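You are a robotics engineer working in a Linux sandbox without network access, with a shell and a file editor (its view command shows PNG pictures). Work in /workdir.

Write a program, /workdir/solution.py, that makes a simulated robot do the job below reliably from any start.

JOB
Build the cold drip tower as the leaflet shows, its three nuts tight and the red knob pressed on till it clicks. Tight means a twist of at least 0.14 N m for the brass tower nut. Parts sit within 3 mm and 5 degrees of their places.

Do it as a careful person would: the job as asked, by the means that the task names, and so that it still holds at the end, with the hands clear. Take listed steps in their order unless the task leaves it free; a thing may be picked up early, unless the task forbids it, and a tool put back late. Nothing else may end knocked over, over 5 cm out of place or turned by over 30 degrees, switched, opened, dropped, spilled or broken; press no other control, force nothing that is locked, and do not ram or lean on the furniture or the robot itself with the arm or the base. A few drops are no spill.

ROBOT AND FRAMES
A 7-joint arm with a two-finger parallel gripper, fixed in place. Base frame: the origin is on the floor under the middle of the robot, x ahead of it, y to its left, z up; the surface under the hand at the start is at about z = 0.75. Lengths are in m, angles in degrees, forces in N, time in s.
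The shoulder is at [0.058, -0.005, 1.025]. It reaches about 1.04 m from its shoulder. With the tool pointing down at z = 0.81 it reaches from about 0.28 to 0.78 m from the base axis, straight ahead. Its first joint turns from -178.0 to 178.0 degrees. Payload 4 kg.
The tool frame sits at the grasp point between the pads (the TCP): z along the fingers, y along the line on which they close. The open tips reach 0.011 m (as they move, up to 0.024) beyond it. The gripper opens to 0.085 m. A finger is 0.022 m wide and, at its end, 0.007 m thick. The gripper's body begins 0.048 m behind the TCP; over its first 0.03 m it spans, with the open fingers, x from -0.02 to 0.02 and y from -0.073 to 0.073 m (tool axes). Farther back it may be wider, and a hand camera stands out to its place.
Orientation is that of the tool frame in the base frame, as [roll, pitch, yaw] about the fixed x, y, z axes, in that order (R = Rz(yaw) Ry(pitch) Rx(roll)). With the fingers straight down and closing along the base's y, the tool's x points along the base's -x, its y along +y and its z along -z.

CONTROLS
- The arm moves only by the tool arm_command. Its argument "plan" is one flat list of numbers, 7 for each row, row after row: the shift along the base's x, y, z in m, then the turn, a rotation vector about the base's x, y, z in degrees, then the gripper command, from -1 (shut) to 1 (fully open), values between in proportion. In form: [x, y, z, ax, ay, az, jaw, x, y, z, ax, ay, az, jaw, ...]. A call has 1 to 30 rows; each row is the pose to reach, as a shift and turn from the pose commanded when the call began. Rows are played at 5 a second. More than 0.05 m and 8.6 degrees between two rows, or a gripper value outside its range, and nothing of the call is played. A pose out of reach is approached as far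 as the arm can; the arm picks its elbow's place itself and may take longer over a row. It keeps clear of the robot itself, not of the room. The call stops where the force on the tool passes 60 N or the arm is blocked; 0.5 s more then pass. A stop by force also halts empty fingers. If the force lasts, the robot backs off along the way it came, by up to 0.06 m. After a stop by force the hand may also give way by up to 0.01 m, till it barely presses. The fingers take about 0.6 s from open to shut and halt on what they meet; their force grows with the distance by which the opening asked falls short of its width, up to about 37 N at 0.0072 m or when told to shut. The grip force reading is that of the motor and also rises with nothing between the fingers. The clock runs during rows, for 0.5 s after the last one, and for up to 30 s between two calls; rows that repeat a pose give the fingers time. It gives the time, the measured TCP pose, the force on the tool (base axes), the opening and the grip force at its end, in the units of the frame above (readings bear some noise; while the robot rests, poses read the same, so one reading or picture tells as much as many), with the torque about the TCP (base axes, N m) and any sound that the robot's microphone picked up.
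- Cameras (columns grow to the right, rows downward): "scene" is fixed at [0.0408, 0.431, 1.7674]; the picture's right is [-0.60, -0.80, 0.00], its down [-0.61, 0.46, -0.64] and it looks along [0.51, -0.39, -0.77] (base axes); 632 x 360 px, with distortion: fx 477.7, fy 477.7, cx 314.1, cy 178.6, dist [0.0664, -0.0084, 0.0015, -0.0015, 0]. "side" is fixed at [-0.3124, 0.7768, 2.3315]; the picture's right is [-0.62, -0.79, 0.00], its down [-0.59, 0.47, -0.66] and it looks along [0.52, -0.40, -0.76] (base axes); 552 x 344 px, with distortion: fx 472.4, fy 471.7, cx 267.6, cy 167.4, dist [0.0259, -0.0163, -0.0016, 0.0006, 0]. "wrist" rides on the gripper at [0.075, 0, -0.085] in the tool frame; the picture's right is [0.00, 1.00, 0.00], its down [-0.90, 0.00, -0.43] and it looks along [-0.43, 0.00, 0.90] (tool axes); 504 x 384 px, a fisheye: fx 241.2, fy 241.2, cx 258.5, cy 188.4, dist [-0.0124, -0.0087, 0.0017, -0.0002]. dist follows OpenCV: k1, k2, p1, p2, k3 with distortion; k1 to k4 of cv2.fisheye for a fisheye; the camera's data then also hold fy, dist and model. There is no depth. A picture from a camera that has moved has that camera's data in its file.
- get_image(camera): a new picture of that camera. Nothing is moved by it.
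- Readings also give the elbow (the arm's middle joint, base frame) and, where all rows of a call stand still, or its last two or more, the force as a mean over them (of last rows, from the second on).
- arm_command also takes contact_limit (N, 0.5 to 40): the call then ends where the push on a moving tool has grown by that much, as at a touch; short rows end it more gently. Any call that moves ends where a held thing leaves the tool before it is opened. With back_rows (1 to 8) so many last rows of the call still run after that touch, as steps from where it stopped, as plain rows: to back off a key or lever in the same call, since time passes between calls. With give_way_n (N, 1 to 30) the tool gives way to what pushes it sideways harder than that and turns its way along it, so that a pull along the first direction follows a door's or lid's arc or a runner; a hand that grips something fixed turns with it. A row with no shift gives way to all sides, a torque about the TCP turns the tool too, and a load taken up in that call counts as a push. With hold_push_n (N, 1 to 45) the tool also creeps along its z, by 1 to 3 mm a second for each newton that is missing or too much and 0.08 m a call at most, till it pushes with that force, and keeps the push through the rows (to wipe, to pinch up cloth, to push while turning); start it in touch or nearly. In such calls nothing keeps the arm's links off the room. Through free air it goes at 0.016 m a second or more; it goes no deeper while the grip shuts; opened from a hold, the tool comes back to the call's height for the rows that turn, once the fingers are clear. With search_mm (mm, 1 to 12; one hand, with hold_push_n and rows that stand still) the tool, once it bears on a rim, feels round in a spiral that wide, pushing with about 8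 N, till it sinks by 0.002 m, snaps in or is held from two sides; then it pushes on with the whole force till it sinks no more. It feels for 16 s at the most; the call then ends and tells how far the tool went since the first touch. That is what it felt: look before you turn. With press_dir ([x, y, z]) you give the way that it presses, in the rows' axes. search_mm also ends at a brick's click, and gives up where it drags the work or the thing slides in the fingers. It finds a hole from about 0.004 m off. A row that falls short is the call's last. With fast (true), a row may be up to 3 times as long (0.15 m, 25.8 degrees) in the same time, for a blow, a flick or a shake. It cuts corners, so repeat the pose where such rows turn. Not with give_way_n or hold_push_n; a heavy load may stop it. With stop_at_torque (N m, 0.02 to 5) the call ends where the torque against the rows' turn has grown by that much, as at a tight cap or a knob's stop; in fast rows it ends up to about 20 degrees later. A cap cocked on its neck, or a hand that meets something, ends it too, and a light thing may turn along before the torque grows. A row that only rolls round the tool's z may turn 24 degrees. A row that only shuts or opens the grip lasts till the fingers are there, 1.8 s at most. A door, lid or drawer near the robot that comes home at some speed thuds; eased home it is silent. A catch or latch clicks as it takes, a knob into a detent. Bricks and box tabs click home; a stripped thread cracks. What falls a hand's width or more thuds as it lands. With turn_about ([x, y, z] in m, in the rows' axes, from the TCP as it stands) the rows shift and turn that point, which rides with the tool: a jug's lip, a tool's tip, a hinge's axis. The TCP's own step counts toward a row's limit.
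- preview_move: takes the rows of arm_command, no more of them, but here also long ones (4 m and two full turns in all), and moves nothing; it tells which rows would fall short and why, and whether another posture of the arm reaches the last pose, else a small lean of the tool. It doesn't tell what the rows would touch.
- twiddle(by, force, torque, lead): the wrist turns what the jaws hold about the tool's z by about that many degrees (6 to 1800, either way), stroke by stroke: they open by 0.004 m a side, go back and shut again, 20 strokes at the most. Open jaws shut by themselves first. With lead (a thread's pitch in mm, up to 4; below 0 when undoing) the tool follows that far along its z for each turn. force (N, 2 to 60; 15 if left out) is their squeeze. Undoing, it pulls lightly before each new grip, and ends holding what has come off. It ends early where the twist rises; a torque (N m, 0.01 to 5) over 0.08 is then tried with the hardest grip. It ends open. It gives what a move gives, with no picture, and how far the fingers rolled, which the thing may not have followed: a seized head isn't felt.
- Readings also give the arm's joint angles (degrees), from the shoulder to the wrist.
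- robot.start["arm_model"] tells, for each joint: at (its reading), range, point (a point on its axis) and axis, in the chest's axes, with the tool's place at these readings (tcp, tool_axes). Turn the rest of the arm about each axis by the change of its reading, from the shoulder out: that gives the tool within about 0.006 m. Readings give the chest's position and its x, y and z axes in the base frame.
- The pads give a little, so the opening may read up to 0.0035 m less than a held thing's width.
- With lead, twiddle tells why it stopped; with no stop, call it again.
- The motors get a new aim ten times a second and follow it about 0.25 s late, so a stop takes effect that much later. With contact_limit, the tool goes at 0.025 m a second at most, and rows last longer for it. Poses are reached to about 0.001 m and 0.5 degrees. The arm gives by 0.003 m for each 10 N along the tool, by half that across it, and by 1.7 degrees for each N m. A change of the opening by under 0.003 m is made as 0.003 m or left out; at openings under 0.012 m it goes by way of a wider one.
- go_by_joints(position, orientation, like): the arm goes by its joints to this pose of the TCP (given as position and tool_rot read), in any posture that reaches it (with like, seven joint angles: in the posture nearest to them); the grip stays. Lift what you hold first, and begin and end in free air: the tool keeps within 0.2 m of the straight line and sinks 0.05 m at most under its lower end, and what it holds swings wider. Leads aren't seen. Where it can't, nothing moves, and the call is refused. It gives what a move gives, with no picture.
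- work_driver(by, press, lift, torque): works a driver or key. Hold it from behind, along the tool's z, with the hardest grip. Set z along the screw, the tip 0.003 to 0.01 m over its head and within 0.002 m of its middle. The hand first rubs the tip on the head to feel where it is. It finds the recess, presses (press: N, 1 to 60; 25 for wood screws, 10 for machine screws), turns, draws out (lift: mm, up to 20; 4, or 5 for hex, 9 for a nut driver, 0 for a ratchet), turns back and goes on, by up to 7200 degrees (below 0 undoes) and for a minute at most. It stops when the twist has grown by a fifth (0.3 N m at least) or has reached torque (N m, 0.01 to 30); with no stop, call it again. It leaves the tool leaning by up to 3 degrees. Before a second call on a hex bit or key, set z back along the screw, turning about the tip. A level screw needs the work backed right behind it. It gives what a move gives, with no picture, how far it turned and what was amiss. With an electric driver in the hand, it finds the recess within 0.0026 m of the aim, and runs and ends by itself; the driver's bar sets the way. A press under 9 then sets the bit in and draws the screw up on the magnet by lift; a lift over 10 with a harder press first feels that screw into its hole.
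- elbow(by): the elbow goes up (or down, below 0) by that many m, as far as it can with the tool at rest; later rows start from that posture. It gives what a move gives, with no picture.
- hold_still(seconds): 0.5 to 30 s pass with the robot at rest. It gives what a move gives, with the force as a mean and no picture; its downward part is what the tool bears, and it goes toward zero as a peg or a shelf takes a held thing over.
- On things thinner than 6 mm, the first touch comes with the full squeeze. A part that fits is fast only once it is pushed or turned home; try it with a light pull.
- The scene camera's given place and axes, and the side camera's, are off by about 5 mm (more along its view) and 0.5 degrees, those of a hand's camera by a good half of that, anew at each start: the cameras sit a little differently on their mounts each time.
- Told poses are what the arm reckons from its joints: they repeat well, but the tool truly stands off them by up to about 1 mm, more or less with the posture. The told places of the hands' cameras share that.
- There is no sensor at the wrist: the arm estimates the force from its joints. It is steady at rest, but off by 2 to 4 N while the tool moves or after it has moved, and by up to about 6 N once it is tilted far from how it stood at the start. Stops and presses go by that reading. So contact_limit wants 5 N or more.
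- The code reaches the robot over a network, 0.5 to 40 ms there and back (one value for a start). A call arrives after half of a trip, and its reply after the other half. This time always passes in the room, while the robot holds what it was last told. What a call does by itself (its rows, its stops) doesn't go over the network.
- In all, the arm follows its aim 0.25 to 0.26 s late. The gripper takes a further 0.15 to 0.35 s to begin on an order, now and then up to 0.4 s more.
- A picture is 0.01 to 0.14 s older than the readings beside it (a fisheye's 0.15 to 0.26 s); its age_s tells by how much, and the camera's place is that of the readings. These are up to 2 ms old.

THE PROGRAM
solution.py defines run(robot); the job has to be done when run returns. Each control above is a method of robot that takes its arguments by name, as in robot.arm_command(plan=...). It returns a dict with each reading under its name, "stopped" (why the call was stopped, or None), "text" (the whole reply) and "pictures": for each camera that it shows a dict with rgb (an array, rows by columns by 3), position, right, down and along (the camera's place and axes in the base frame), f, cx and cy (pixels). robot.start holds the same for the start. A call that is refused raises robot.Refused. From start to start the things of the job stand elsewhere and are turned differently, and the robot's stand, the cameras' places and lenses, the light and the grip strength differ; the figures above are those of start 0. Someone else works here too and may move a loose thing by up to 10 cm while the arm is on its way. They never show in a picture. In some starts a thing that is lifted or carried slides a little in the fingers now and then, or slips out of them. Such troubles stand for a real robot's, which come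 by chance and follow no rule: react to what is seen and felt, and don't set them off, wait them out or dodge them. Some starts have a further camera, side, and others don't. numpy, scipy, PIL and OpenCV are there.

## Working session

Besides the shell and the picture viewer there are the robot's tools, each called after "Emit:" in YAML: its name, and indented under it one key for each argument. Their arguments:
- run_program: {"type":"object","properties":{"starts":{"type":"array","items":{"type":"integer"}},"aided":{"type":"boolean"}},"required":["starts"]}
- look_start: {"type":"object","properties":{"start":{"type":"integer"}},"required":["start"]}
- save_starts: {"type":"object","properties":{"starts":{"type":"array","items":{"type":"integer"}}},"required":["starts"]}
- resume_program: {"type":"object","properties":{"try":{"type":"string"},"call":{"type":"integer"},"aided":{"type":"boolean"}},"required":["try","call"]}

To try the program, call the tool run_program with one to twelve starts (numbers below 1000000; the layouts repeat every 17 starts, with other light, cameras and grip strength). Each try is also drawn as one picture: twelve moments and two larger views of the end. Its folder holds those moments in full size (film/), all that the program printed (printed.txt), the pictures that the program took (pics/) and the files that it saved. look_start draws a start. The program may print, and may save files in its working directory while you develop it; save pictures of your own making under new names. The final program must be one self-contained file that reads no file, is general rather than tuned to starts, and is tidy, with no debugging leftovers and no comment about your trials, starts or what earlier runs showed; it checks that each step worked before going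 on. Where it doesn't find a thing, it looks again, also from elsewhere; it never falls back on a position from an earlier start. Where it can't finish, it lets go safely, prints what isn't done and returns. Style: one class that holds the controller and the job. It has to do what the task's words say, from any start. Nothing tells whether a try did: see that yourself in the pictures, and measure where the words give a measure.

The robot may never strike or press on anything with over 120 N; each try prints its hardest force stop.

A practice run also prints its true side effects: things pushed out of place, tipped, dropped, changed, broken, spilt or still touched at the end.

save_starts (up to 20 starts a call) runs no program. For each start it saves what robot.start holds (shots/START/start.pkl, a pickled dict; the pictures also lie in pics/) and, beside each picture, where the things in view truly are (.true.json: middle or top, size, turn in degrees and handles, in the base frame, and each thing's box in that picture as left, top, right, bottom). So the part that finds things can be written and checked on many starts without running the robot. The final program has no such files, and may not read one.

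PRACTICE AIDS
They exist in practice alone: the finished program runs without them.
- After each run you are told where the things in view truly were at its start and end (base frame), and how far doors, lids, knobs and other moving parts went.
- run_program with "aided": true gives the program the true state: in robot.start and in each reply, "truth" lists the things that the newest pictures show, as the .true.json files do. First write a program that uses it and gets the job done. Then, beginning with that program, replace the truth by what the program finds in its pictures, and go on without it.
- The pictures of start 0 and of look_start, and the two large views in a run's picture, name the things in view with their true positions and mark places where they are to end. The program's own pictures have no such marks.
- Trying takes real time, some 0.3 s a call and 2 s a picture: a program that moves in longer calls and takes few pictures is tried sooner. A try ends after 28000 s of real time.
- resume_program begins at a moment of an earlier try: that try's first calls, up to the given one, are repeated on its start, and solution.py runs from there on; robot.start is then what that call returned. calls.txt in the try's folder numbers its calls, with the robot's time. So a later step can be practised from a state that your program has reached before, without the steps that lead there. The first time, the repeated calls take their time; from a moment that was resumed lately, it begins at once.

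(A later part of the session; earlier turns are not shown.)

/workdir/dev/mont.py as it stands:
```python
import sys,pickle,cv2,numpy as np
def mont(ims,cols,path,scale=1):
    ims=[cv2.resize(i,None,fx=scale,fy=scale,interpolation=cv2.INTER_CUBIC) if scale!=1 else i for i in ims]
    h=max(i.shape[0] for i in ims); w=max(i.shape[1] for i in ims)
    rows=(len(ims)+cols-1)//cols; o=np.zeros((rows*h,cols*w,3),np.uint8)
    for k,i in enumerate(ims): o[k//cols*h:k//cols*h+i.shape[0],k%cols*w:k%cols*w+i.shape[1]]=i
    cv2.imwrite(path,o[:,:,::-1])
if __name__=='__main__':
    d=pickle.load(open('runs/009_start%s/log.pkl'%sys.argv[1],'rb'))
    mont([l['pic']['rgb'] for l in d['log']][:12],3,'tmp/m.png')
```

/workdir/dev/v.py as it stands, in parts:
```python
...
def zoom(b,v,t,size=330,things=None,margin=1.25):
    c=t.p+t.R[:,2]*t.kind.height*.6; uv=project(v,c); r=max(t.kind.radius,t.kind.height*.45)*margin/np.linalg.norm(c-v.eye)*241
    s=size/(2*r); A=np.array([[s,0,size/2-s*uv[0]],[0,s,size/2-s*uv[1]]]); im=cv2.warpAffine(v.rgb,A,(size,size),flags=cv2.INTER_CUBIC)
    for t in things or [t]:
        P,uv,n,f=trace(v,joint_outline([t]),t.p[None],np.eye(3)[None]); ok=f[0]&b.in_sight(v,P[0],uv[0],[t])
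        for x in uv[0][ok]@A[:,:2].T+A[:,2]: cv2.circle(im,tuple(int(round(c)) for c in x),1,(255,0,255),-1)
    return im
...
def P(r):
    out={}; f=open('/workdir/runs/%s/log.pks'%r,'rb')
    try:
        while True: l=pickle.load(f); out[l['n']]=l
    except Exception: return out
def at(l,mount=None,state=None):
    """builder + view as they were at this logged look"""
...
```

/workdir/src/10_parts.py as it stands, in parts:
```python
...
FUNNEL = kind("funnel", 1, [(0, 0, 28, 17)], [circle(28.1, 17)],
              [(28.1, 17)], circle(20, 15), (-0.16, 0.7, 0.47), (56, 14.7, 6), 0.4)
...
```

```bash
cd /workdir && sed -n 60,200p dev/devtail.py; cat dev/rec.py; cat dev/brief.sh
```

```text
        s.tag = 'pick'; s.say('PICK', thing.kind.name, thing.p[:2] * 1e3, 'lean %.0f gap %.1f' % (np.degrees(np.arctan2(station.R[2, 0], -station.R[2, 2])), station.gap * 1e3), np.degrees(station.q).round(), 'real %.0f call %d' % (time.time() - s.t0, s.robot.n))
        super().pick(thing, station); s.tag = 'held'; s.say('      gripped', s.true(thing.home and Record(kind=thing.kind, p=thing.home.p, R=thing.R)), 'traced', len(s.traced), 'grip-plan', (s.grip.p - station.grip.p) * 1e3)
        s.tag = 'lifted'; v = s.look(); s.tag = 'held'; s.say('      #%d lifted agree %.2f' % (s.looks, s.agreement([thing], [v])[0]), s.true(thing))
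    def inspect(s, part):
        s.tag = 'inspect'; super().inspect(part)
    def descend(s, goal, lowest):
        super().descend(goal, lowest)
        if not s.now['stopped']: s.say('      down to', (s.held.p - goal.p) * 1e3)
    def draw_out(s, goal):
        ok = super().draw_out(goal); s.say('   NOTE draw_out', ok); return ok
    def sight_tower(s, view, support):
        p = support.p; super().sight_tower(view, support)
        s.say('   #%d sight agree %.2f' % (s.looks, s.agreement(s.tower(), [view])[0]), support.kind.name, 'agree %.2f' % s.agreement([support], [view])[0], 'moved', (support.p - p)[:2] * 1e3, 'off base', (support.p - s.base.p)[:2] * 1e3, s.true(support))
    def hop(s, goal):
        s.say('      HOP from', (s.held.p - goal.p) * 1e3); ok = super().hop(goal); s.say('      HOP', ok, (s.held.p - goal.p) * 1e3); return ok
    def find_fallen(s, overview):
        s.tag = 'fallen'; d = s.upset; s.say('   FALLEN', d and (d.kind.name, (d.p * 1e3).round()), 'from #%d' % (s.looks + 1))
        raw = lambda x: np.uint8(np.clip(np.exp(x) - 12, 0, 255).round())
        pickle.dump(dict(n=s.looks, overview=raw(overview), first=raw(s.first.overview), bare=np.packbits(s.first.bare), before=[raw(x) for x in s.before], top=np.packbits(s.top), shape=s.top.shape, things=s.state(), stray=[t.stray for t in s.things],
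                         dropped=d and (d.kind.name, d.p, d.R), scene={k: v for k, v in s.robot.start['pictures']['scene'].items() if k != 'rgb'}, mount=s.mount, first_things=[(t.kind.name, t.p, t.R) for t in s.first.things], firsts=len(s.first.views)), open('fallen%d.pkl' % s.looks, 'wb'))
        super().find_fallen(overview)
    def changed_places(s, overview):
        c = super().changed_places(overview); s.say('      changed', *[x[:2] * 1e3 for x in c]); return c
    def readings(s, part, spot, views):
        t0 = time.process_time(); r = list(super().readings(part, spot, views))
        s.say('      readings', part.name, '%.0fs' % (time.process_time() - t0), *['| %.2f t%.0f h%.0f %s' % (t.merit, tilt_of(t), bearing(t.R[:, 2]), (middle_of(t) * 1e3).round()) for t in r]); return r
    def look_for(s, parts, spot):
        s.say('   LOOKFOR', [p.name for p in parts], spot[:2] * 1e3, 'from #%d' % (s.looks + 1)); n = len(s.things); super().look_for(parts, spot); t = s.things[-1]
        if len(s.things) > n: s.say('   FALLEN found', t.kind.name, 'merit %.2f' % t.merit, 'yaw %.0f' % bearing(t.R[:, 2]), middle_of(t) * 1e3, 'tilt %.1f' % tilt_of(t), s.true(t))
    def restage(s, thing, keep_clear=()):
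        s.say('   NOTE restage', thing.kind.name, 'tilt %.0f' % tilt_of(thing)); ok = super().restage(thing, keep_clear); s.say('   NOTE restaged', ok, 'tilt %.0f' % tilt_of(thing), thing.p * 1e3); return ok
    def follow(s, route, spheres, columns):
        if s.held and s.held.kind.name in s.drops:
            s.drops.remove(s.held.kind.name); path = s.filled_in(route, 0.01); k = max(int(len(path) * s.rng.uniform(0.05, 0.6)), 12)
            super().follow(list(path[:k]), spheres, columns); s.say('DROP', s.held.kind.name, s.held.p * 1e3)
            s.set_jaws(s.width + 0.012); s.rest(); s.set_jaws(0); raise RuntimeError('dropped on purpose')
        super().follow(route, spheres, columns)
    def line_up(s, goal, height, *a):
        if STRESS and goal.support is not None and not hasattr(goal, 'err'):
            goal.err = STRESS * MM * level(s.rng.uniform(0, 360)); goal.p = goal.p + goal.err; s.say('      stress', goal.err @ s.R * 1e3)
        super().line_up(goal, height, *a)
    def tighten(s):
        if FULL: super().tighten(); s.say('   NUT', s.now['stopped'], s.now['fingers rolled'], s.faults)
    def sink(s, goal):
        ok = super().sink(goal); s.say('   sink', ok, 'off', (s.held.p - goal.p) * 1e3, 'F', s.force); return ok
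    def let_go(s, goal):
        s.tag = 'after'; goal.p = goal.p - getattr(goal, 'err', 0); return super().let_go(goal)
    def drag(s, haul, station):
        s.tag = 'drag'; s.say('DRAG', haul.shift * 1e3, 'gap %.1f' % (station.gap * 1e3), 'off %.0f' % wrap(bearing(station.R[:, 1]) - bearing(haul.shift), 180), np.degrees(station.q).round()); super().drag(haul, station)
    def go_by_joints(s, q):
        q0 = s.q; ok = super().go_by_joints(q); s.say('      by joints', ok, np.degrees(q - q0).round()); return ok
    def next_job(s):
        try: super().next_job()
        except RuntimeError as e: s.say('MISHAP', e); raise
    def free_hand(s):
        try: super().free_hand()
        except RuntimeError as e: s.say('MISHAP in recovery', e); raise


def lay(d):
    """drop parts from carrying height over the table, recover them"""
    d.survey()
    for part in LAY:
        failures, dropped = 0, False
        while failures < 3:
            try:
                if failures: d.free_hand(); d.survey()
                if not dropped:
                    things = [t for t in d.loose(part) if not lies(t)]
                    if not things: break
                    t = things[d.rng.integers(len(things))]
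                    for _ in range(20):
                        spot = d.spots_for(t, [(*(d.base.p + d.rng.normal(0, .25, 3))[:2], .08, 0) for _ in range(5)])[0]
                        choice = d.choose_move(t, spot)
                        if choice: break
                    if not choice: d.say('NOTE cannot take', part.name); break
                    d.pick(*choice); dropped = True; d.shift(UP * d.rng.uniform(0.04, 0.12))
                    d.travel(d.stations(part, place(spot.p, spot.R, 0.13), [d.grip], PLACE_SPARE, d.columns())[0].q)
                    d.shift(np.zeros(3), d.R @ [d.rng.uniform(-25, 25), -d.rng.uniform(25, 55), 0]); d.say('DROP', part.name, d.held.p * 1e3, 'tilt %.0f' % tilt_of(d.held))
                    d.set_jaws(d.width + 0.012); d.rest(); d.set_jaws(0); raise RuntimeError('dropped on purpose')
                for thing in filter(lies, d.loose(part) * 3): d.restage(thing)
                d.say('NOTE recovered', part.name, [round(tilt_of(t)) for t in d.loose(part)]); break
            except RuntimeError as e:
                d.say('MISHAP', e); failures += 1
        else:
            d.upset = None; d.give_up()


def run(robot):
    d = Dev(robot)
    try: lay(d) if LAY else d.work()
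    except Exception: d.say(traceback.format_exc()); print(traceback.format_exc()[-600:])
    d.say('END real %.0f' % (time.time() - d.t0))
import sys,re
seen=[]; 
for run in sys.argv[1:]:
    print('==',run); out=[]; pend=[]
    for l in open('/workdir/runs/%s/dev.txt'%run):
        if not re.search('DROP|FALLEN|MISHAP|NOTE|PICK|LOOKFOR|readings|END|Error|HOP T|HOP F|NUT',l) or 'on purpose' in l or 'MISHAP in survey' in l: continue
        t,l=l.strip().split(None,1); l=re.sub(r' gap.*|; the commanded.*| h-?\d+ \[[^]]*\]|readings |\d+s |array|merit |yaw -?\d+ ','',l); l=re.sub(r'(\d\d)\.\d*',r'\1',l); l=re.sub(r'\s+',' ',l).replace('[ ','[').replace('from #','#').replace(' | ',' ')
        if l.startswith('LOOKFOR'): out+=pend; pend=[l.replace("'",'')]; continue
        if pend and re.match(r'[a-z ]+ -?\d',l): pend.append(l[:70]); continue
        if l.startswith('FALLEN found'):
            m=re.search(r'found ([a-z ]+) \S+ \[([^]]*)\] tilt (\d+)',l); key=(m[1],m[3],[float(x) for x in m[2].split()[:2]])
            if any(k[:2]==key[:2] and abs(k[2][0]-key[2][0])+abs(k[2][1]-key[2][1])<5 for k in seen): pend=[]; continue
            seen.append(key); l=l.replace('FALLEN found','=>')
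        out+=pend; pend=[]
        out.append(('\n'+t+' ' if l[:4] in('DROP','PICK','END ') or l.startswith('FALLEN') else '')+l[:110])
    print(' | '.join(out+pend).replace('| \n','\n'))
#!/bin/sh
grep -E "DROP|FALLEN|MISHAP|PICK|HOP|sink|NOTE|DRAG" runs/$1/dev.txt | cut -c1-140 | sed 's/ *real.*//; s/PICK \(.*\) \[.*\] lean \(.*\) gap.*/PICK \1 \2/; s/ F \[.*//; s/; the commanded.*//' | awk '{printf "%s%s", ($2=="PICK"||$2=="DROP"||$2=="FALLEN"?"\n":" |"), $0}' | tr -s ' '; echo
```

Emit:
run_program:
  starts: [4,6,9,10]
  aided: true

```text
start 4: the program ran to its end; ended at 2280 s after 1731 calls; force stops 0; side effects: none; picture: runs/034_start4/film.png
truly, at the start (base frame, m): tower base middle [0.486, -0.415, 0.877], turned 48.0 degrees; wooden pillar middle [0.653, -0.155, 0.81], turned -152.0 degrees; wooden pillar middle [0.677, -0.201, 0.81], turned -152.0 degrees; wooden pillar middle [0.609, -0.179, 0.81], turned -152.0 degrees; ring shelf middle [0.664, 0.041, 0.756], turned -68.0 degrees; wooden pillar middle [0.633, -0.225, 0.81], turned -152.0 degrees; wooden pillar middle [0.565, -0.203, 0.81], turned -152.0 degrees; wooden pillar middle [0.59, -0.249, 0.81], turned -152.0 degrees; ring shelf middle [0.456, -0.099, 0.756], turned 81.0 degrees; banded carafe middle [0.248, -0.558, 0.785], turned -149.0 degrees; carafe funnel middle [0.22, -0.434, 0.758], turned 140.0 degrees; amber grounds glass middle [0.162, -0.612, 0.781], turned 35.0 degrees; steel filter middle [0.333, -0.48, 0.777], turned 61.0 degrees; spreader dish middle [0.218, -0.705, 0.757], turned 0.0 degrees; blue water glass middle [0.015, -0.639, 0.789], turned -21.0 degrees; valve needle middle [0.535, -0.249, 0.812], turned -152.0 degrees
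truly, at the end (base frame, m): tower base middle [0.486, -0.415, 0.877], turned 48.0 degrees; wooden pillar middle [0.44, -0.373, 0.816], turned -163.0 degrees; wooden pillar middle [0.439, -0.373, 0.928], turned -178.0 degrees; wooden pillar middle [0.546, -0.396, 0.816], turned -164.0 degrees; ring shelf middle [0.502, -0.41, 0.984], turned -71.0 degrees; wooden pillar middle [0.545, -0.395, 0.928], turned -169.0 degrees; wooden pillar middle [0.474, -0.476, 0.816], turned -89.0 degrees; wooden pillar middle [0.473, -0.476, 0.928], turned -172.0 degrees; ring shelf middle [0.475, -0.405, 0.872], turned 48.0 degrees; banded carafe middle [0.488, -0.416, 0.801], turned -121.0 degrees; carafe funnel middle [0.488, -0.415, 0.837], turned 118.0 degrees; amber grounds glass middle [0.487, -0.416, 0.895], turned 19.0 degrees; steel filter middle [0.487, -0.416, 0.895], turned 79.0 degrees; spreader dish middle [0.488, -0.417, 0.93], turned 28.0 degrees; blue water glass middle [0.488, -0.416, 1.009], turned -17.0 degrees; valve needle middle [0.488, -0.416, 1.024], turned 148.0 degrees
Mishap: dropped on purpose
Mishap: dropped on purpose
Mishap: the shelf is not where it was seen
Mishap: dropped on purpose
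Mishap: dropped on purpose
Mishap: dropped on purpose
Mishap: the knob does not go into its place
Mishap: the knob does not go into its place
Mishap: the knob does not stand where it was put
The tower is built.

start 6: the program ran to its end; ended at 794 s after 699 calls; force stops 0; side effects: none; picture: runs/034_start6/film.png
truly, at the start (base frame, m): tower base middle [0.605, -0.11, 0.877], turned -90.0 degrees; wooden pillar middle [0.506, 0.208, 0.81], turned -103.0 degrees; wooden pillar middle [0.557, 0.196, 0.81], turned -103.0 degrees; wooden pillar middle [0.495, 0.159, 0.81], turned -103.0 degrees; ring shelf middle [0.809, 0.176, 0.756], turned 26.0 degrees; wooden pillar middle [0.545, 0.147, 0.81], turned -103.0 degrees; wooden pillar middle [0.483, 0.111, 0.81], turned -103.0 degrees; wooden pillar middle [0.534, 0.099, 0.81], turned -103.0 degrees; ring shelf middle [0.78, -0.06, 0.756], turned 3.0 degrees; banded carafe middle [0.647, -0.26, 0.785], turned -26.0 degrees; carafe funnel middle [0.437, -0.176, 0.758], turned -37.0 degrees; amber grounds glass middle [0.726, -0.561, 0.781], turned 53.0 degrees; steel filter middle [0.672, -0.39, 0.777], turned -91.0 degrees; spreader dish middle [0.563, -0.376, 0.757], turned 160.0 degrees; blue water glass middle [0.598, -0.602, 0.789], turned 100.0 degrees; valve needle middle [0.498, 0.058, 0.812], turned -103.0 degrees
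truly, at the end (base frame, m): 
Mishap: dropped on purpose
Mishap: the fingers did not close on the funnel
Mishap: the fingers did not close on the funnel
Mishap: the fingers did not close on the funnel
Mishap: the fingers did not close on the funnel
Mishap: the fingers did not close on the funnel
Mishap: the fingers did not close on the funnel
Mishap: the fingers did not close on the funnel
Mishap: the fingers did not close on the funnel
Not done: the funnel is not in; the pillar is not in; the pillar is not in; the pillar is not in; the shelf is not in; the amber glass is not in; the filter is not in; the dish is not in; the pillar is not in; the pillar is not in; the pillar is not in; the shelf is not in; the nut is not in; the nut is not in; the nut is not in; the blue glass is not in; the needle is not in; the lid is not in; the knob is not in

start 9: the program ran to its end; ended at 858 s after 696 calls; force stops 0; side effects: none; picture: runs/034_start9/film.png
truly, at the start (base frame, m): tower base middle [0.615, -0.117, 0.877], turned -81.0 degrees; wooden pillar middle [0.571, 0.222, 0.81], turned -91.0 degrees; wooden pillar middle [0.623, 0.221, 0.81], turned -91.0 degrees; wooden pillar middle [0.57, 0.172, 0.81], turned -91.0 degrees; ring shelf middle [0.401, 0.213, 0.756], turned -36.0 degrees; wooden pillar middle [0.622, 0.171, 0.81], turned -91.0 degrees; wooden pillar middle [0.569, 0.122, 0.81], turned -91.0 degrees; wooden pillar middle [0.621, 0.121, 0.81], turned -91.0 degrees; ring shelf middle [0.819, 0.058, 0.756], turned 163.0 degrees; banded carafe middle [0.8, -0.13, 0.785], turned -118.0 degrees; carafe funnel middle [0.54, -0.556, 0.758], turned -100.0 degrees; amber grounds glass middle [0.552, -0.305, 0.781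], turned 41.0 degrees; steel filter middle [0.495, -0.453, 0.777], turned -174.0 degrees; spreader dish middle [0.561, -0.662, 0.757], turned 122.0 degrees; blue water glass middle [0.674, -0.527, 0.789], turned 174.0 degrees; valve needle middle [0.594, 0.074, 0.812], turned -91.0 degrees
truly, at the end (base frame, m): tower base middle [0.615, -0.117, 0.877], turned -81.0 degrees; wooden pillar middle [0.571, 0.222, 0.81], turned -91.0 degrees; wooden pillar middle [0.623, 0.221, 0.81], turned -91.0 degrees; wooden pillar middle [0.57, 0.172, 0.81], turned -91.0 degrees; ring shelf middle [0.401, 0.213, 0.756], turned -36.0 degrees; wooden pillar middle [0.622, 0.171, 0.81], turned -91.0 degrees; wooden pillar middle [0.569, 0.122, 0.81], turned -91.0 degrees; wooden pillar middle [0.621, 0.121, 0.81], turned -91.0 degrees; ring shelf middle [0.819, 0.058, 0.756], turned 163.0 degrees; banded carafe middle [0.616, -0.116, 0.801], turned 31.0 degrees; carafe funnel middle [0.638, -0.359, 0.758], turned -165.0 degrees; amber grounds glass middle [0.552, -0.305, 0.781], turned 41.0 degrees; steel filter middle [0.495, -0.453, 0.777], turned -174.0 degrees; spreader dish middle [0.561, -0.662, 0.757], turned 122.0 degrees; blue water glass middle [0.674, -0.527, 0.789], turned 174.0 degrees; valve needle middle [0.594, 0.074, 0.812], turned -91.0 degrees
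Mishap: dropped on purpose
Mishap: the fingers did not close on the funnel
Mishap: the funnel is not where it was seen
Mishap: the fingers did not close on the funnel
Mishap: the fingers did not close on the funnel
Mishap: the fingers did not close on the funnel
Mishap: the fingers did not close on the funnel
Mishap: the fingers did not close on the funnel
Mishap: the fingers did not close on the funnel
Not done: the funnel is not in; the pillar is not in; the pillar is not in; the pillar is not in; the shelf is not in; the amber glass is not in; the filter is not in; the dish is not in; the pillar is not in; the pillar is not in; the pillar is not in; the shelf is not in; the nut is not in; the nut is not in; the nut is not in; the blue glass is not in; the needle is not in; the lid is not in; the knob is not in

start 10: the program ran to its end; ended at 1578 s after 1246 calls; force stops 0; side effects: none; picture: runs/034_start10/film.png
truly, at the start (base frame, m): tower base middle [0.484, -0.436, 0.877], turned -128.0 degrees; wooden pillar middle [0.608, -0.149, 0.81], turned -157.0 degrees; wooden pillar middle [0.628, -0.197, 0.81], turned -157.0 degrees; wooden pillar middle [0.561, -0.168, 0.81], turned -157.0 degrees; ring shelf middle [0.697, -0.055, 0.756], turned 34.0 degrees; wooden pillar middle [0.582, -0.216, 0.81], turned -157.0 degrees; wooden pillar middle [0.515, -0.188, 0.81], turned -157.0 degrees; wooden pillar middle [0.535, -0.236, 0.81], turned -157.0 degrees; ring shelf middle [0.802, -0.331, 0.756], turned 0.0 degrees; banded carafe middle [0.319, -0.492, 0.785], turned -124.0 degrees; carafe funnel middle [0.164, -0.629, 0.758], turned 166.0 degrees; amber grounds glass middle [0.326, -0.708, 0.781], turned -104.0 degrees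; steel filter middle [0.339, -0.602, 0.777], turned -121.0 degrees; spreader dish middle [0.027, -0.639, 0.757], turned 107.0 degrees; blue water glass middle [0.232, -0.767, 0.789], turned 167.0 degrees; valve needle middle [0.481, -0.23, 0.812], turned -157.0 degrees
truly, at the end (base frame, m): tower base middle [0.482, -0.394, 0.877], turned -113.0 degrees; wooden pillar middle [0.474, -0.333, 0.816], turned 155.0 degrees; wooden pillar middle [0.473, -0.333, 0.928], turned -176.0 degrees; wooden pillar middle [0.432, -0.432, 0.816], turned -149.0 degrees; ring shelf middle [0.48, -0.38, 0.872], turned 7.0 degrees; wooden pillar middle [0.432, -0.431, 0.928], turned 179.0 degrees; wooden pillar middle [0.539, -0.419, 0.816], turned 125.0 degrees; wooden pillar middle [0.539, -0.419, 0.928], turned -171.0 degrees; ring shelf middle [0.48, -0.379, 0.984], turned 7.0 degrees; banded carafe middle [0.483, -0.396, 0.801], turned 169.0 degrees; carafe funnel middle [0.484, -0.396, 0.837], turned -104.0 degrees; amber grounds glass middle [0.483, -0.395, 0.895], turned -91.0 degrees; steel filter middle [0.482, -0.396, 0.895], turned -73.0 degrees; spreader dish middle [0.483, -0.396, 0.93], turned 175.0 degrees; blue water glass middle [0.483, -0.395, 1.009], turned -161.0 degrees; valve needle middle [0.483, -0.395, 1.024], turned -171.0 degrees
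Mishap: dropped on purpose
Mishap: dropped on purpose
Mishap: dropped on purpose
Mishap: dropped on purpose
Mishap: dropped on purpose
The tower is built.
```

```bash
cd /workdir && python3 dev/rec.py 034_start4 034_start6 034_start9 034_start10 | cut -c1-900
```

```text
== 034_start4

78 PICK carafe [248 -557] lean -5 
142 PICK funnel [221 -434] lean -5 
160 DROP funnel [220 -434 1028] 
214 FALLEN ('funnel', ([220, -434, 1028])) #41 
214 PICK funnel [237 -413] lean -5 
267 PICK pillar [565 -202] lean 58 
286 DROP pillar [547 -228 889] 
365 FALLEN ('pillar', ([548, -229, 889])) #64 | LOOKFOR [pillar] [538 -152] #64 | pillar 0.08 t0 0.20 t7 0.63 t90 0.08 t0 0.10 t18 | => pillar 0.63 [530 -152 758] tilt 90 TRUE-EST [5.5 -4.5 -0.7] tilt 90 | NOTE restage pillar tilt 90 
402 PICK pillar [500 -192] lean -15 | NOTE restaged True tilt 0 [228 -401 750 ] 
447 PICK pillar [228 -401] lean 58 
504 PICK pillar [609 -178] lean 58 
555 PICK pillar [653 -154] lean 58 
629 PICK shelf [651 35] lean 0 | MISHAP the shelf is not where it was seen 
693 FALLEN None #109 
693 PICK shelf [472 -101 ] lean 0 
728 DROP shelf [471 -103 995] 
784 FALLEN ('shelf', ([472, -104, 995])) #126 
784 PICK shelf [478 -114] lean 0 
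841 PICK amber glass [163 -611] lean 0 
893 PICK filter [334 -479] lean 0 
930 PICK dish [218 -704] lean 15 
966 PICK pillar [590 -248] lean 25 
1005 PICK pillar [634 -224] lean 25 
1042 PICK pillar [678 -200] lean 25 
1080 PICK shelf [627 87] lean 15 
1117 PICK nut [53 -412] lean 0 
1135 DROP nut [209 -498 962 ] 
1197 FALLEN ('nut', ([209, -498, 962])) #192 | LOOKFOR [nut] [209 -499] #192 | nut 0.82 t0 0.44 t51 0.34 t90 0.43 t180 | => nut 0.82 [209 -499 757] tilt 0.0 
1224 PICK nut [209 -499] lean 0 
1255 PICK nut [304 -305] lean 0 
1287 PICK nut [442 -606] lean 0 
1325 PICK blue glass [16 -639 ] lean 10 
1365 PICK needle [535 -248] lean 15 
1401 PICK lid [350 -605] lean 10 
1435 PICK knob [273 -768] lean 15 
1456 DROP knob [292 -638 1093] 
1518 FALLEN ('knob', ([292, -638, 1093])) #249 | LOOKFOR [knob] [420 -635] #249 | knob 0.59 t0 0.78 t90 0.37 t180 | => knob 0.78 [418 -634 759] tilt 90 | NOTE restage knob tilt 90 
1530 PICK knob [424 -637] lean -25 | NOTE restaged True tilt 0 [298 -528 750 ] 
1574 PICK knob [298 -528] lean 8 | NOTE draw_out True | NOTE draw_out True | NOTE draw_out True | MISHAP the knob does not go into its place 
1796 FALLEN None #282 | LOOKFOR [knob] [301 -529] #282 | knob 0.73 t0 0.43 t90 0.71 t180 | => knob 0.73 [299 -529 757 ] tilt 0.0 
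1816 PICK knob [299 -529] lean 8 | NOTE draw_out True | NOTE draw_out True | NOTE draw_out True | MISHAP the knob does not go into its place 
2041 FALLEN None #311 | LOOKFOR [knob] [300 -530] #311 | knob 0.69 t0 0.44 t90 0.71 t180 | => knob 0.71 [299 -529 757 ] tilt 180 | NOTE restage knob tilt 180 
2067 PICK knob [299 -529] lean -45 | MISHAP the knob does not stand where it was put 
2172 FALLEN ('knob', ([284, -528, 760])) #333 | LOOKFOR [knob] [287 -521] #333 | knob 0.51 t0 0.69 t90 0.30 t180 | => knob 0.69 [312 -489 759] tilt 90 | NOTE restage knob tilt 90 
2193 PICK knob [315 -483] lean -25 | NOTE restaged True tilt 0 [246 -389 750 ] 
2239 PICK knob [246 -389 ] lean 8 
2280 END real 4958
== 034_start6

70 PICK carafe [646 -258] lean -5 
135 PICK funnel [437 -175] lean -5 
152 DROP funnel [435 -176 938] 
211 FALLEN ('funnel', ([436, -176, 938])) #41 
211 PICK funnel [416 -194] lean -5 | MISHAP the fingers did not close on the funnel 
293 FALLEN ('funnel', ([422, -194, 750])) #56 
293 PICK funnel [416 -197] lean -5 | MISHAP the fingers did not close on the funnel 
372 FALLEN ('funnel', ([416, -205, 750])) #72 
372 PICK funnel [416 -199 ] lean -5 | MISHAP the fingers did not close on the funnel 
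449 FALLEN ('funnel', ([420, -203, 750])) #87 
449 PICK funnel [415 -201] lean -5 | MISHAP the fingers did not close on the funnel 
525 FALLEN ('funnel', ([420, -205, 750])) #102 
525 PICK funnel [415 -202] lean -5 | MISHAP the fingers did not close on the funnel 
605 FALLEN ('funnel', ([422, -202, 750])) #118 
605 PICK funnel [416 -203] lean -5 | MISHAP the fingers did not close on the funnel 
683 FALLEN ('funnel', ([416, -212, 750])) #133 
683 PICK funnel [415 -206] lean -5 | MISHAP the fingers did not close on the funnel 
763 FALLEN ('funnel', ([421, -209, 750])) #149 
763 PICK funnel [417 -205] lean -5 | MISHAP the fingers did not close on the funnel 
794 END real 725
== 034_start9

78 PICK carafe [798 -129] lean -10 
148 PICK funnel [539 -556] lean -5 
172 DROP funnel [613 -353 997] 
234 FALLEN ('funnel', ([613, -354, 997])) #41 
234 PICK funnel [635 -354] lean -5 | MISHAP the fingers did not close on the funnel 
322 FALLEN ('funnel', ([646, -356, 750])) #56 
322 PICK funnel [635 -353] lean -5 | MISHAP the funnel is not where it was seen 
402 FALLEN None #71 
402 PICK funnel [636 -354] lean -5 | MISHAP the fingers did not close on the funnel 
484 FALLEN ('funnel', ([646, -357, 750])) #86 
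484 PICK funnel [636 -353] lean -5 | MISHAP the fingers did not close on the funnel 
568 FALLEN ('funnel', ([647, -357, 750])) #101 
568 PICK funnel [636 -352] lean -5 | MISHAP the fingers did not close on the funnel 
655 FALLEN ('funnel', ([646, -355, 750])) #117 
655 PICK funnel [635 -355] lean -5 | MISHAP the fingers did not close on the funnel 
738 FALLEN ('funnel', ([639, -365, 750])) #132 
738 PICK funnel [634 -355] lean -5 | MISHAP the fingers did not close on the funnel 
825 FALLEN ('funnel', ([644, -361, 750])) #148 
825 PICK funnel [634 -352] lean -5 | MISHAP the fingers did not close on the funnel 
858 END real 760
== 034_start10
NOTE restage nut tilt 0 
74 PICK nut [410 -337] lean 0 
111 DROP nut [463 -198 922] 
166 FALLEN ('nut', ([463, -199, 923])) #35 | LOOKFOR [nut] [454 -204] #35 | nut 0.36 t14 0.42 t0 0.37 t7 0.46 t51 0.23 t38 0.27 t90 0.19 t87 0.25  | => nut 0.46 [461 -205 769] tilt 51 
245 PICK carafe [319 -491] lean -5 
297 PICK funnel [165 -629 ] lean -5 
318 DROP funnel [433 -480 1020] 
376 FALLEN ('funnel', ([433, -481, 1020])) #65 | LOOKFOR [nut] [460 -205] #65 | nut 0.38 t8 0.46 t0 0.41 t6 0.24 t51 0.27 t38 0.29 t90 0.18 t90 0.27 t | => nut 0.46 [463 -200 767] tilt 0.0 
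414 PICK funnel [415 -515] lean -5 
463 PICK pillar [515 -187] lean 58 
484 DROP pillar [516 -187 950] 
560 FALLEN ('pillar', ([515, -188, 950])) #92 
598 PICK pillar [515 -186] lean 58 
659 PICK pillar [561 -167] lean 58 | HOP True [0.1 -1.1 219] 
724 PICK pillar [607 -148] lean 58 
774 PICK shelf [706 -67] lean 0 
793 DROP shelf [635 -95 1086] 
849 FALLEN ('shelf', ([636, -96, 1087])) #130 
881 PICK shelf [666 -96] lean 0 | HOP True [0.8 1. 129] | HOP True [0.4 0.7 118] 
939 PICK amber glass [326 -708 ] lean 10 
981 PICK filter [340 -601] lean 0 
1019 PICK dish [27 -639] lean 0 
1079 PICK pillar [535 -235] lean 25 
1120 PICK pillar [581 -216] lean 25 
1158 PICK pillar [627 -196] lean 25 | HOP True [-0.9 -0.4 120] 
1211 PICK shelf [802 -345] lean 25 
1247 PICK nut [463 -200] lean 0 
1284 PICK nut [225 -457] lean 0 
1314 PICK nut [205 -555] lean 0 
1348 PICK blue glass [232 -767] lean 20 
1384 PICK needle [481 -230 ] lean 8 
1417 PICK lid [304 -325 ] lean 10 
1435 DROP lid [302 -324 1004] 
1498 FALLEN ('lid', ([303, -325, 1004])) #229 
1498 PICK lid [386 -292] lean 10 
1542 PICK knob [383 -564] lean 0 
1578 END real 1878
```

```bash
cd /workdir && cat dev/v.py; sed -n '/DROP funnel/,$p' runs/034_start6/dev.txt | head -24 | cut -c1-220; sed -n '/DROP funnel/,$p' runs/034_start9/dev.txt | head -24 | cut -c1-220
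```

```text
import sys,pickle,glob,os,time
sys.path.insert(0,'/workdir/dev')
from mont import mont
exec(compile(''.join(open(f).read() for f in sorted(glob.glob('/workdir/src/*.py'))).replace('"name": name,','"name": name, "pieces": outline,'),'src','exec'))
np.set_printoptions(suppress=True,linewidth=200,precision=2)
M0=np.r_[np.array([2.29,1.63,-9.11])*1e-3,[-.24,-.06,-.08]]
START=pickle.load(open('/workdir/shots/0/start.pkl','rb'))
class Fake:
    start=START; Refused=KeyError
    def hold_still(s,**k): return s.now
    def get_image(s,**k): return {'pictures':{'wrist':s.pic}}
def builder(m=np.zeros(6)):
    b=TowerBuilder(Fake()); b.mount=np.array(m); return b
def see(b,l):
    b.robot.now={'position':l['position'],'tool_rot':l['tool_rot'],'opening':l['opening'],'joint angles':l['q']}; b.robot.pic=l['pic']; v=TowerBuilder.look(b); v.tag=l['tag']; v.rgb=l['pic']['rgb']; return v
def L(r):
    d=pickle.load(open('/workdir/runs/%s/log.pkl'%r,'rb')); return d['log'] if isinstance(d,dict) else d
SETS=['009_start%d'%i for i in range(9)]+['021_start%d'%i for i in (0,17,9,10,11,12,13,14,15,16)]
NAMES={'tower base':BASE,'wooden pillar':PILLAR,'ring shelf':SHELF,'banded carafe':CARAFE,'carafe funnel':FUNNEL,'amber grounds glass':AMBER,'steel filter':FILTER,'spreader dish':DISH,'blue water glass':BLUE,'valve needle':NEEDLE,'wooden lid':LID}
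def truth(tr):
    out=[]
    for t in tr:
        if t['name'] not in NAMES: continue
        k=NAMES[t['name']]; p=np.array([*t['centre'][:2],t['foot_top_z'][0]]); yaw=t['yaw']+90
        if k is SHELF: p=p-.0155*level(yaw)
        out.append(Record(kind=k,p=p,R=turn(UP*yaw),placed=k is BASE,stray=False))
    return out
def truth0(r):
    import json
    n=int(r.split('start')[1])%17
    d=json.load(open(glob.glob('/workdir/shots/%d/pics/*scene.true.json'%n)[0])); 
    return truth(d if isinstance(d,list) else d['things'])
def draw(b,v,things,s=3,col=(255,0,255)):
    im=cv2.resize(v.rgb,None,fx=s,fy=s,interpolation=cv2.INTER_CUBIC)
    for t in things:
        P,uv,n,f=trace(v,joint_outline([t]),t.p[None],np.eye(3)[None]); ok=f[0]&b.in_sight(v,P[0],uv[0],[t])
        for x in uv[0][ok]: cv2.circle(im,tuple(int(round(c)) for c in (x+.5)*s-.5),1,col,-1)
    return im
def zoom(b,v,t,size=330,things=None,margin=1.25):
    c=t.p+t.R[:,2]*t.kind.height*.6; uv=project(v,c); r=max(t.kind.radius,t.kind.height*.45)*margin/np.linalg.norm(c-v.eye)*241
    s=size/(2*r); A=np.array([[s,0,size/2-s*uv[0]],[0,s,size/2-s*uv[1]]]); im=cv2.warpAffine(v.rgb,A,(size,size),flags=cv2.INTER_CUBIC)
    for t in things or [t]:
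        P,uv,n,f=trace(v,joint_outline([t]),t.p[None],np.eye(3)[None]); ok=f[0]&b.in_sight(v,P[0],uv[0],[t])
        for x in uv[0][ok]@A[:,:2].T+A[:,2]: cv2.circle(im,tuple(int(round(c)) for c in x),1,(255,0,255),-1)
    return im
KN={k.name:k for k in [BASE,PILLAR,NEEDLE,RACK,*ON_THE_TABLE]}
def P(r):
    out={}; f=open('/workdir/runs/%s/log.pks'%r,'rb')
    try:
        while True: l=pickle.load(f); out[l['n']]=l
    except Exception: return out
def at(l,mount=None,state=None):
    """builder + view as they were at this logged look"""
    b=builder(l['mount'] if mount is None else mount); b.things=[Record(kind=KN[n],p=p.copy(),R=R.copy(),placed=pl,stray=False,merit=0) for n,p,R,pl,h in (state or l)['things']]
    for t,x in zip(b.things,(state or l)['things']):
        if x[4]: b.held=t; b.grip=Record(p=l['grip'][0],R=l['grip'][1],cost=0); b.traced=l.get('traced')
        if t.kind is BASE: b.base=t
        if t.kind is RACK: b.rack=t
    return b,see(b,l)
 152 DROP funnel [ 435.9 -176.4  938.4]
 153       > heard: thud | 'thud' foot [ 435.9 -176.4  938.3] F [ 0.   0.2 -1.7] w66.9
 156 MISHAP dropped on purpose
 159 SURVEY from #27
 183    #33 confirm base 2 agree 0.64 moved [0.  0.5] -0.0 
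 183    #33 confirm base 2 agree 0.64 moved [-0.2  0.1] 0.0 
 191       by joints True [ 34.  -8.  52.   2. -24.  -4.  19.]
 211    FALLEN ('funnel', array([ 436., -176.,  938.])) from #41
 211       changed [ 442. -152.] [ 396. -174.] [ 444. -202.] [ 252. -662.] [ 488. -176.]
 211    mount [ 0.1  1.1  3.8 -1.3  3.7 -1.5] base 0.556 pill 0.70 pill 0.66 pill 0.65 pill 0.64 pill 0.64 pill 0.60 need 0.47 shel 0.85 shel 0.84 dish 0.93 lid 0.82 funn 0.76 ambe 0.51 blue 0.34 nut 0.73 knob 0.70 nut 0
 211 PICK funnel [ 416.  -194.9] lean -5 gap 12.0 [-27.  33.  -0. 109.   5.  42.  37.] real 210 call 184
 230    #41 confirm funnel 1 agree 0.76 moved [3.5 1.5] 0.0 
 234    #42 confirm funnel 1 agree 0.63 moved [ 2.4 -0.7] -0.0 
 236 MISHAP the fingers did not close on the funnel
 240 SURVEY from #43
 266       by joints True [ 87.  17.  52.   1.  45. -18. -49.]
 272    #49 confirm base 2 agree 0.63 moved [ 0.1 -0.1] -0.4 TRUE-EST [ 0.1 -1.2  0. ] tilt 0 yaw 0.2
 272    #49 confirm base 2 agree 0.63 moved [-0.2  0.1] 0.0 TRUE-EST [ 0.1 -1.2  0. ] tilt 0 yaw 0.2
 293    FALLEN ('funnel', array([ 422., -194.,  750.])) from #56
 293       changed [ 440. -152.] [ 396. -178.] [ 444. -202.] [ 486. -174.]
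 293    mount [ 0.1  1.1  3.8 -1.3  3.7 -1.5] base 0.556 pill 0.65 pill 0.65 pill 0.64 pill 0.64 pill 0.62 pill 0.60 need 0.41 shel 0.86 shel 0.85 dish 0.93 lid 0.84 funn 0.73 ambe 0.47 blue 0.37 nut 0.73 knob 0.69 nut 0
 293 PICK funnel [ 416.8 -197.4] lean -5 gap 12.0 [-31.  33.   0. 109.  -5.  42. -39.] real 283 call 254
 311    #56 confirm funnel 1 agree 0.76 moved [-1.2 -5.3] 0.0 TRUE-EST [ 0.4  4.6 -0.5] tilt 180
 315    #57 confirm funnel 1 agree 0.72 moved [ 0.5 -2.8] -0.0 TRUE-EST [-0.2  7.5 -0.5] tilt 180
 172 DROP funnel [ 613.1 -353.6  997.4]
 174       > heard: thud | 'thud' foot [ 613.1 -353.8  997.3] F [0.3 0.  0.9] w66.8
 177 MISHAP dropped on purpose
 180 SURVEY from #27
 209    #33 confirm base 2 agree 0.64 moved [-0.4 -0.2] 0.1 
 209    #33 confirm base 2 agree 0.64 moved [-0.1  0. ] 0.0 
 234    FALLEN ('funnel', array([ 613., -354.,  997.])) from #41
 234       changed [ 656. -334.] [ 548. -528.] [ 528. -574.] [ 640. -382.] [ 606. -344.]
 234    mount [ 2.6  0.7  0.5 -3.1 -2.6 -1.4] base 0.566 pill 0.70 pill 0.68 pill 0.68 pill 0.65 pill 0.65 pill 0.65 need 0.46 shel 0.89 shel 0.87 dish 0.92 lid 0.80 funn 0.71 ambe 0.67 blue 0.35 knob 0.67 nut 0.62 nut 0
 234 PICK funnel [ 635.4 -354.9] lean -5 gap 12.0 [-30.  66.  -0.  36.   4.  82.  45.] real 226 call 187
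 254    #41 confirm funnel 1 agree 0.59 moved [ 5.4 -1. ] -0.0 
 258    #42 confirm funnel 1 agree 0.50 moved [5.3 0.2] 0.0 
 261 MISHAP the fingers did not close on the funnel
 265 SURVEY from #43
 293       by joints True [ 88.  18.  52.   2.  45. -19. -50.]
 300    #49 confirm base 2 agree 0.63 moved [-0.3  0.2] 0.1 TRUE-EST [ 1.2 -0.1  0. ] tilt 0 yaw -0.0
 300    #49 confirm base 2 agree 0.63 moved [-0.   0.1] -0.0 TRUE-EST [ 1.2 -0.1  0. ] tilt 0 yaw -0.0
 322    FALLEN ('funnel', array([ 646., -356.,  750.])) from #56
 322       changed [ 656. -334.] [ 550. -528.] [ 530. -574.] [ 640. -382.] [ 606. -344.]
 322    mount [ 2.6  0.7  0.5 -3.1 -2.6 -1.4] base 0.566 pill 0.69 pill 0.65 pill 0.64 pill 0.63 pill 0.63 pill 0.63 need 0.47 shel 0.89 shel 0.87 dish 0.91 lid 0.81 ambe 0.70 funn 0.70 blue 0.36 nut 0.77 knob 0.66 nut 0
 322 PICK funnel [ 635.7 -353.1] lean -5 gap 12.0 [-33.  66.   0.  35.  -3.  82. -41.] real 301 call 257
 340    #56 confirm funnel 1 agree 0.31 moved [-1.6 -3.2] -0.0 TRUE-EST [ 5.9 -1.8 -0.5] tilt 180
 340 MISHAP the funnel is not where it was seen
 342 SURVEY from #57
```

```bash
cd /workdir && cat dev/slides.py | head -30; grep -l . runs/*/printed.txt | wc -l; for d in runs/0[23]*; do if [ -f $d/dev.txt ]; then grep -H -E "MISHAP.*(left the (tool|fingers))" -B0 $d/dev.txt | cut -c1-170; fi; done | head -60
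```

```text
import re,glob,sys,collections
for f in sorted(glob.glob('runs/0[23]*/dev.txt')):
    r=f.split('/')[1]
    if r<'024' or r[:3] in('028',): continue
    out=[];k='';n=0
    for l in open(f):
        m=re.search(r'PICK (\w+)',l)
        if m: k=m[1]; n+=1
        m=re.search(r'in hand agree .* moved \[([^\]]*)\]',l)
        if m and float(m[1].split()[2])<-2: out.append('%s%.0f'%(k[:4],-float(m[1].split()[2])))
        if 'MISHAP' in l and 'left the' in l: out.append(k[:4].upper()+'!')
    print(r,'L%d'%(int(r.split('start')[1])%17),n,' '.join(out))
63
runs/023_start19/dev.txt: 159 MISHAP stopped in row 30: the held thing left the tool; the commanded pose is now the measured one
runs/023_start24/dev.txt: 149 MISHAP stopped in row 16: the held thing left the tool; the commanded pose is now the measured one
--
runs/023_start24/dev.txt: 901 MISHAP in recovery stopped in row 7: the held thing left the tool; the commanded pose is now the measured one
runs/023_start29/dev.txt: 390 MISHAP in recovery stopped in row 1: the held thing left the tool; the commanded pose is now the measured one
--
runs/023_start29/dev.txt: 602 MISHAP stopped in row 29: the held thing left the tool; the commanded pose is now the measured one
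runs/024_start46/dev.txt: 776 MISHAP stopped in row 4: the held thing left the tool; the commanded pose is now the measured one
runs/026_start40/dev.txt: 649 MISHAP stopped in row 4: the held thing left the tool; the commanded pose is now the measured one
runs/026_start41/dev.txt: 156 MISHAP stopped in row 23: the held thing left the tool; the commanded pose is now the measured one
--
runs/026_start41/dev.txt: 512 MISHAP stopped in row 15: the held thing left the tool; the commanded pose is now the measured one
runs/026_start63/dev.txt: 104 MISHAP stopped in row 2: the held thing left the tool; the commanded pose is now the measured one
--
runs/026_start63/dev.txt:1060 MISHAP stopped in row 2: the held thing left the tool; the commanded pose is now the measured one
runs/027_start38/dev.txt: 698 MISHAP stopped in row 4: the held thing left the tool; the commanded pose is now the measured one
--
runs/027_start38/dev.txt: 877 MISHAP stopped in row 2: the held thing left the tool; the commanded pose is now the measured one
runs/028_start37/dev.txt: 533 MISHAP stopped in row 6: the held thing left the tool; the commanded pose is now the measured one
runs/029_start45/dev.txt: 403 MISHAP stopped in row 14: the held thing left the tool; the commanded pose is now the measured one
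--
runs/029_start45/dev.txt: 971 MISHAP stopped in row 2: the held thing left the tool; the commanded pose is now the measured one
--
runs/029_start45/dev.txt:1398 MISHAP stopped in row 2: the held thing left the tool; the commanded pose is now the measured one
runs/030_start58/dev.txt: 774 MISHAP stopped in row 2: the held thing left the tool; the commanded pose is now the measured one
runs/030_start62/dev.txt:1153 MISHAP stopped in row 4: the held thing left the tool; the commanded pose is now the measured one
--
runs/030_start62/dev.txt:1469 MISHAP stopped in row 4: the held thing left the tool; the commanded pose is now the measured one
--
runs/030_start62/dev.txt:1775 MISHAP stopped in row 5: the held thing left the tool; the commanded pose is now the measured one
--
runs/030_start62/dev.txt:1906 MISHAP the nut has left the fingers
--
runs/030_start62/dev.txt:2536 MISHAP stopped in row 2: the held thing left the tool; the commanded pose is now the measured one
runs/030_start64/dev.txt: 613 MISHAP stopped in row 8: the held thing left the tool; the commanded pose is now the measured one
runs/032_start1/dev.txt: 115 MISHAP stopped in row 2: the held thing left the tool; the commanded pose is now the measured one
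runs/032_start2/dev.txt: 232 MISHAP stopped in row 12: the held thing left the tool; the commanded pose is now the measured one
--
runs/032_start2/dev.txt: 610 MISHAP stopped in row 3: the held thing left the tool; the commanded pose is now the measured one
[ctx8] run 030 (FULL, aided): 5/6 built; filter slip (rests at tilt 105) not found; nuts slip most often (rest tilts 51/90/180). Plan: scene-camera change map for candidates + sweep over rests at close range. old/src_030 = state before.
```

```bash
cd /workdir && cat > dev/t58.py <<'E'
exec(open('/workdir/dev/v.py').read())
ims=[]
for r,ns in (('034_start6',(22,23,41,42)),('034_start9',(41,42,56,71))):
    lg=P(r)
    for n in ns:
        b,v=at(lg[n]); t=[t for t in b.things if t.kind is FUNNEL][0]
        ims.append(zoom(b,v,t,300,margin=1.9))
cv2.imwrite('/workdir/tmp/a.png',np.vstack([np.hstack(ims[:4]),np.hstack(ims[4:])])[...,::-1])
E
python3 dev/t58.py; grep -E "confirm funnel" runs/034_start6/dev.txt | head -3
```

```text
 141    #23 confirm funnel 1 agree 0.80 moved [-0.4 -0.7] -0.0 TRUE-EST [ 0.5 -0.  -0.5] tilt 0
 144    #24 confirm funnel 1 agree 0.79 moved [-0.3  0.1] -0.0 TRUE-EST [ 0.8 -0.1 -0.5] tilt 0
 230    #41 confirm funnel 1 agree 0.76 moved [3.5 1.5] 0.0 
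```

View /workdir/tmp/a.png

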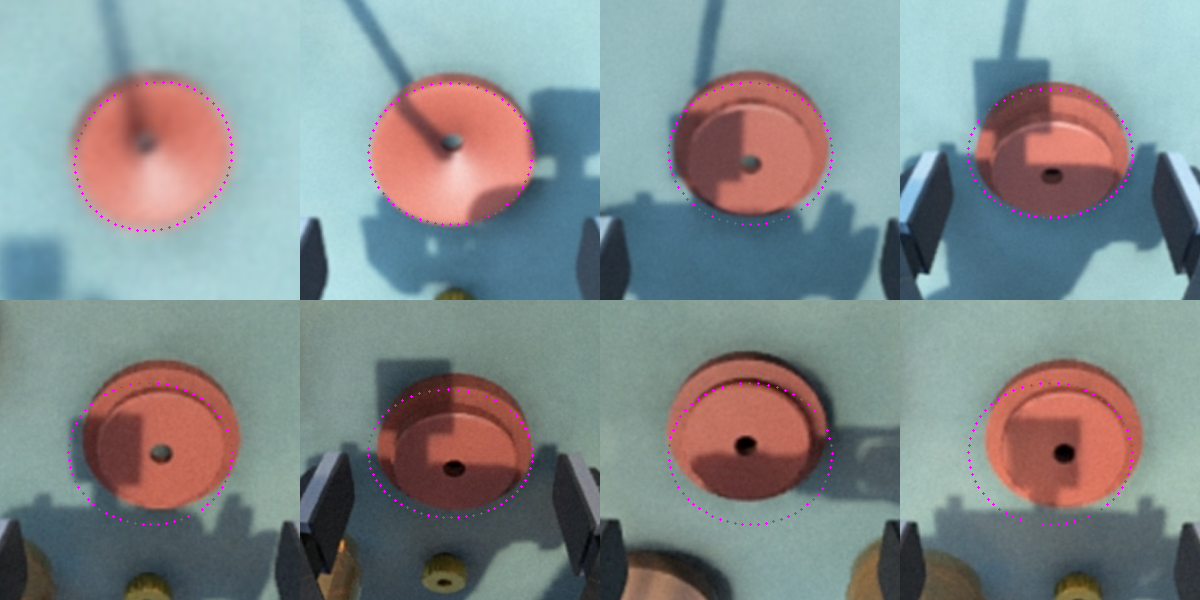

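```bash
cd /workdir && python3 dev/slides.py | grep -E '!|[a-z]{3}[0-9]' | head -50
```

```text
024_start21 L4 20 
024_start23 L6 21 shel4 ambe6
024_start25 L8 20 pill6
024_start26 L9 21 
024_start27 L10 21 funn4
024_start31 L14 20 funn4
024_start34 L0 22 funn5
024_start36 L2 4 
024_start46 L12 25 SHEL! shel5
026_start40 L6 19 SHEL!
026_start41 L7 13 NUT! PILL!
026_start43 L9 21 
026_start49 L15 22 pill4 shel3
026_start53 L2 21 
026_start63 L12 21 NUT! SHEL!
027_start28 L11 26 
027_start30 L13 3 
027_start33 L16 25 pill12 pill12 lid13
027_start38 L4 12 SHEL! AMBE!
029_start45 L11 11 NUT! NUT! NEED!
029_start47 L13 11 
030_start54 L3 20 
030_start55 L4 22 
030_start58 L7 22 pill6 NUT!
030_start62 L11 26 pill7 NUT! NUT! NUT! NUT! NUT! nut4 blue6
030_start64 L13 8 pill6 FILT!
030_start67 L16 21 
031_start1 L1 0 
031_start2 L2 0 
032_start1 L1 2 NUT!
032_start2 L2 9 NUT! FILT!
033_start1 L1 10 
033_start3 L3 17 
033_start5 L5 13 
033_start8 L8 14 
034_start10 L10 25 
034_start4 L4 32 
034_start6 L6 10 
034_start9 L9 10 
```

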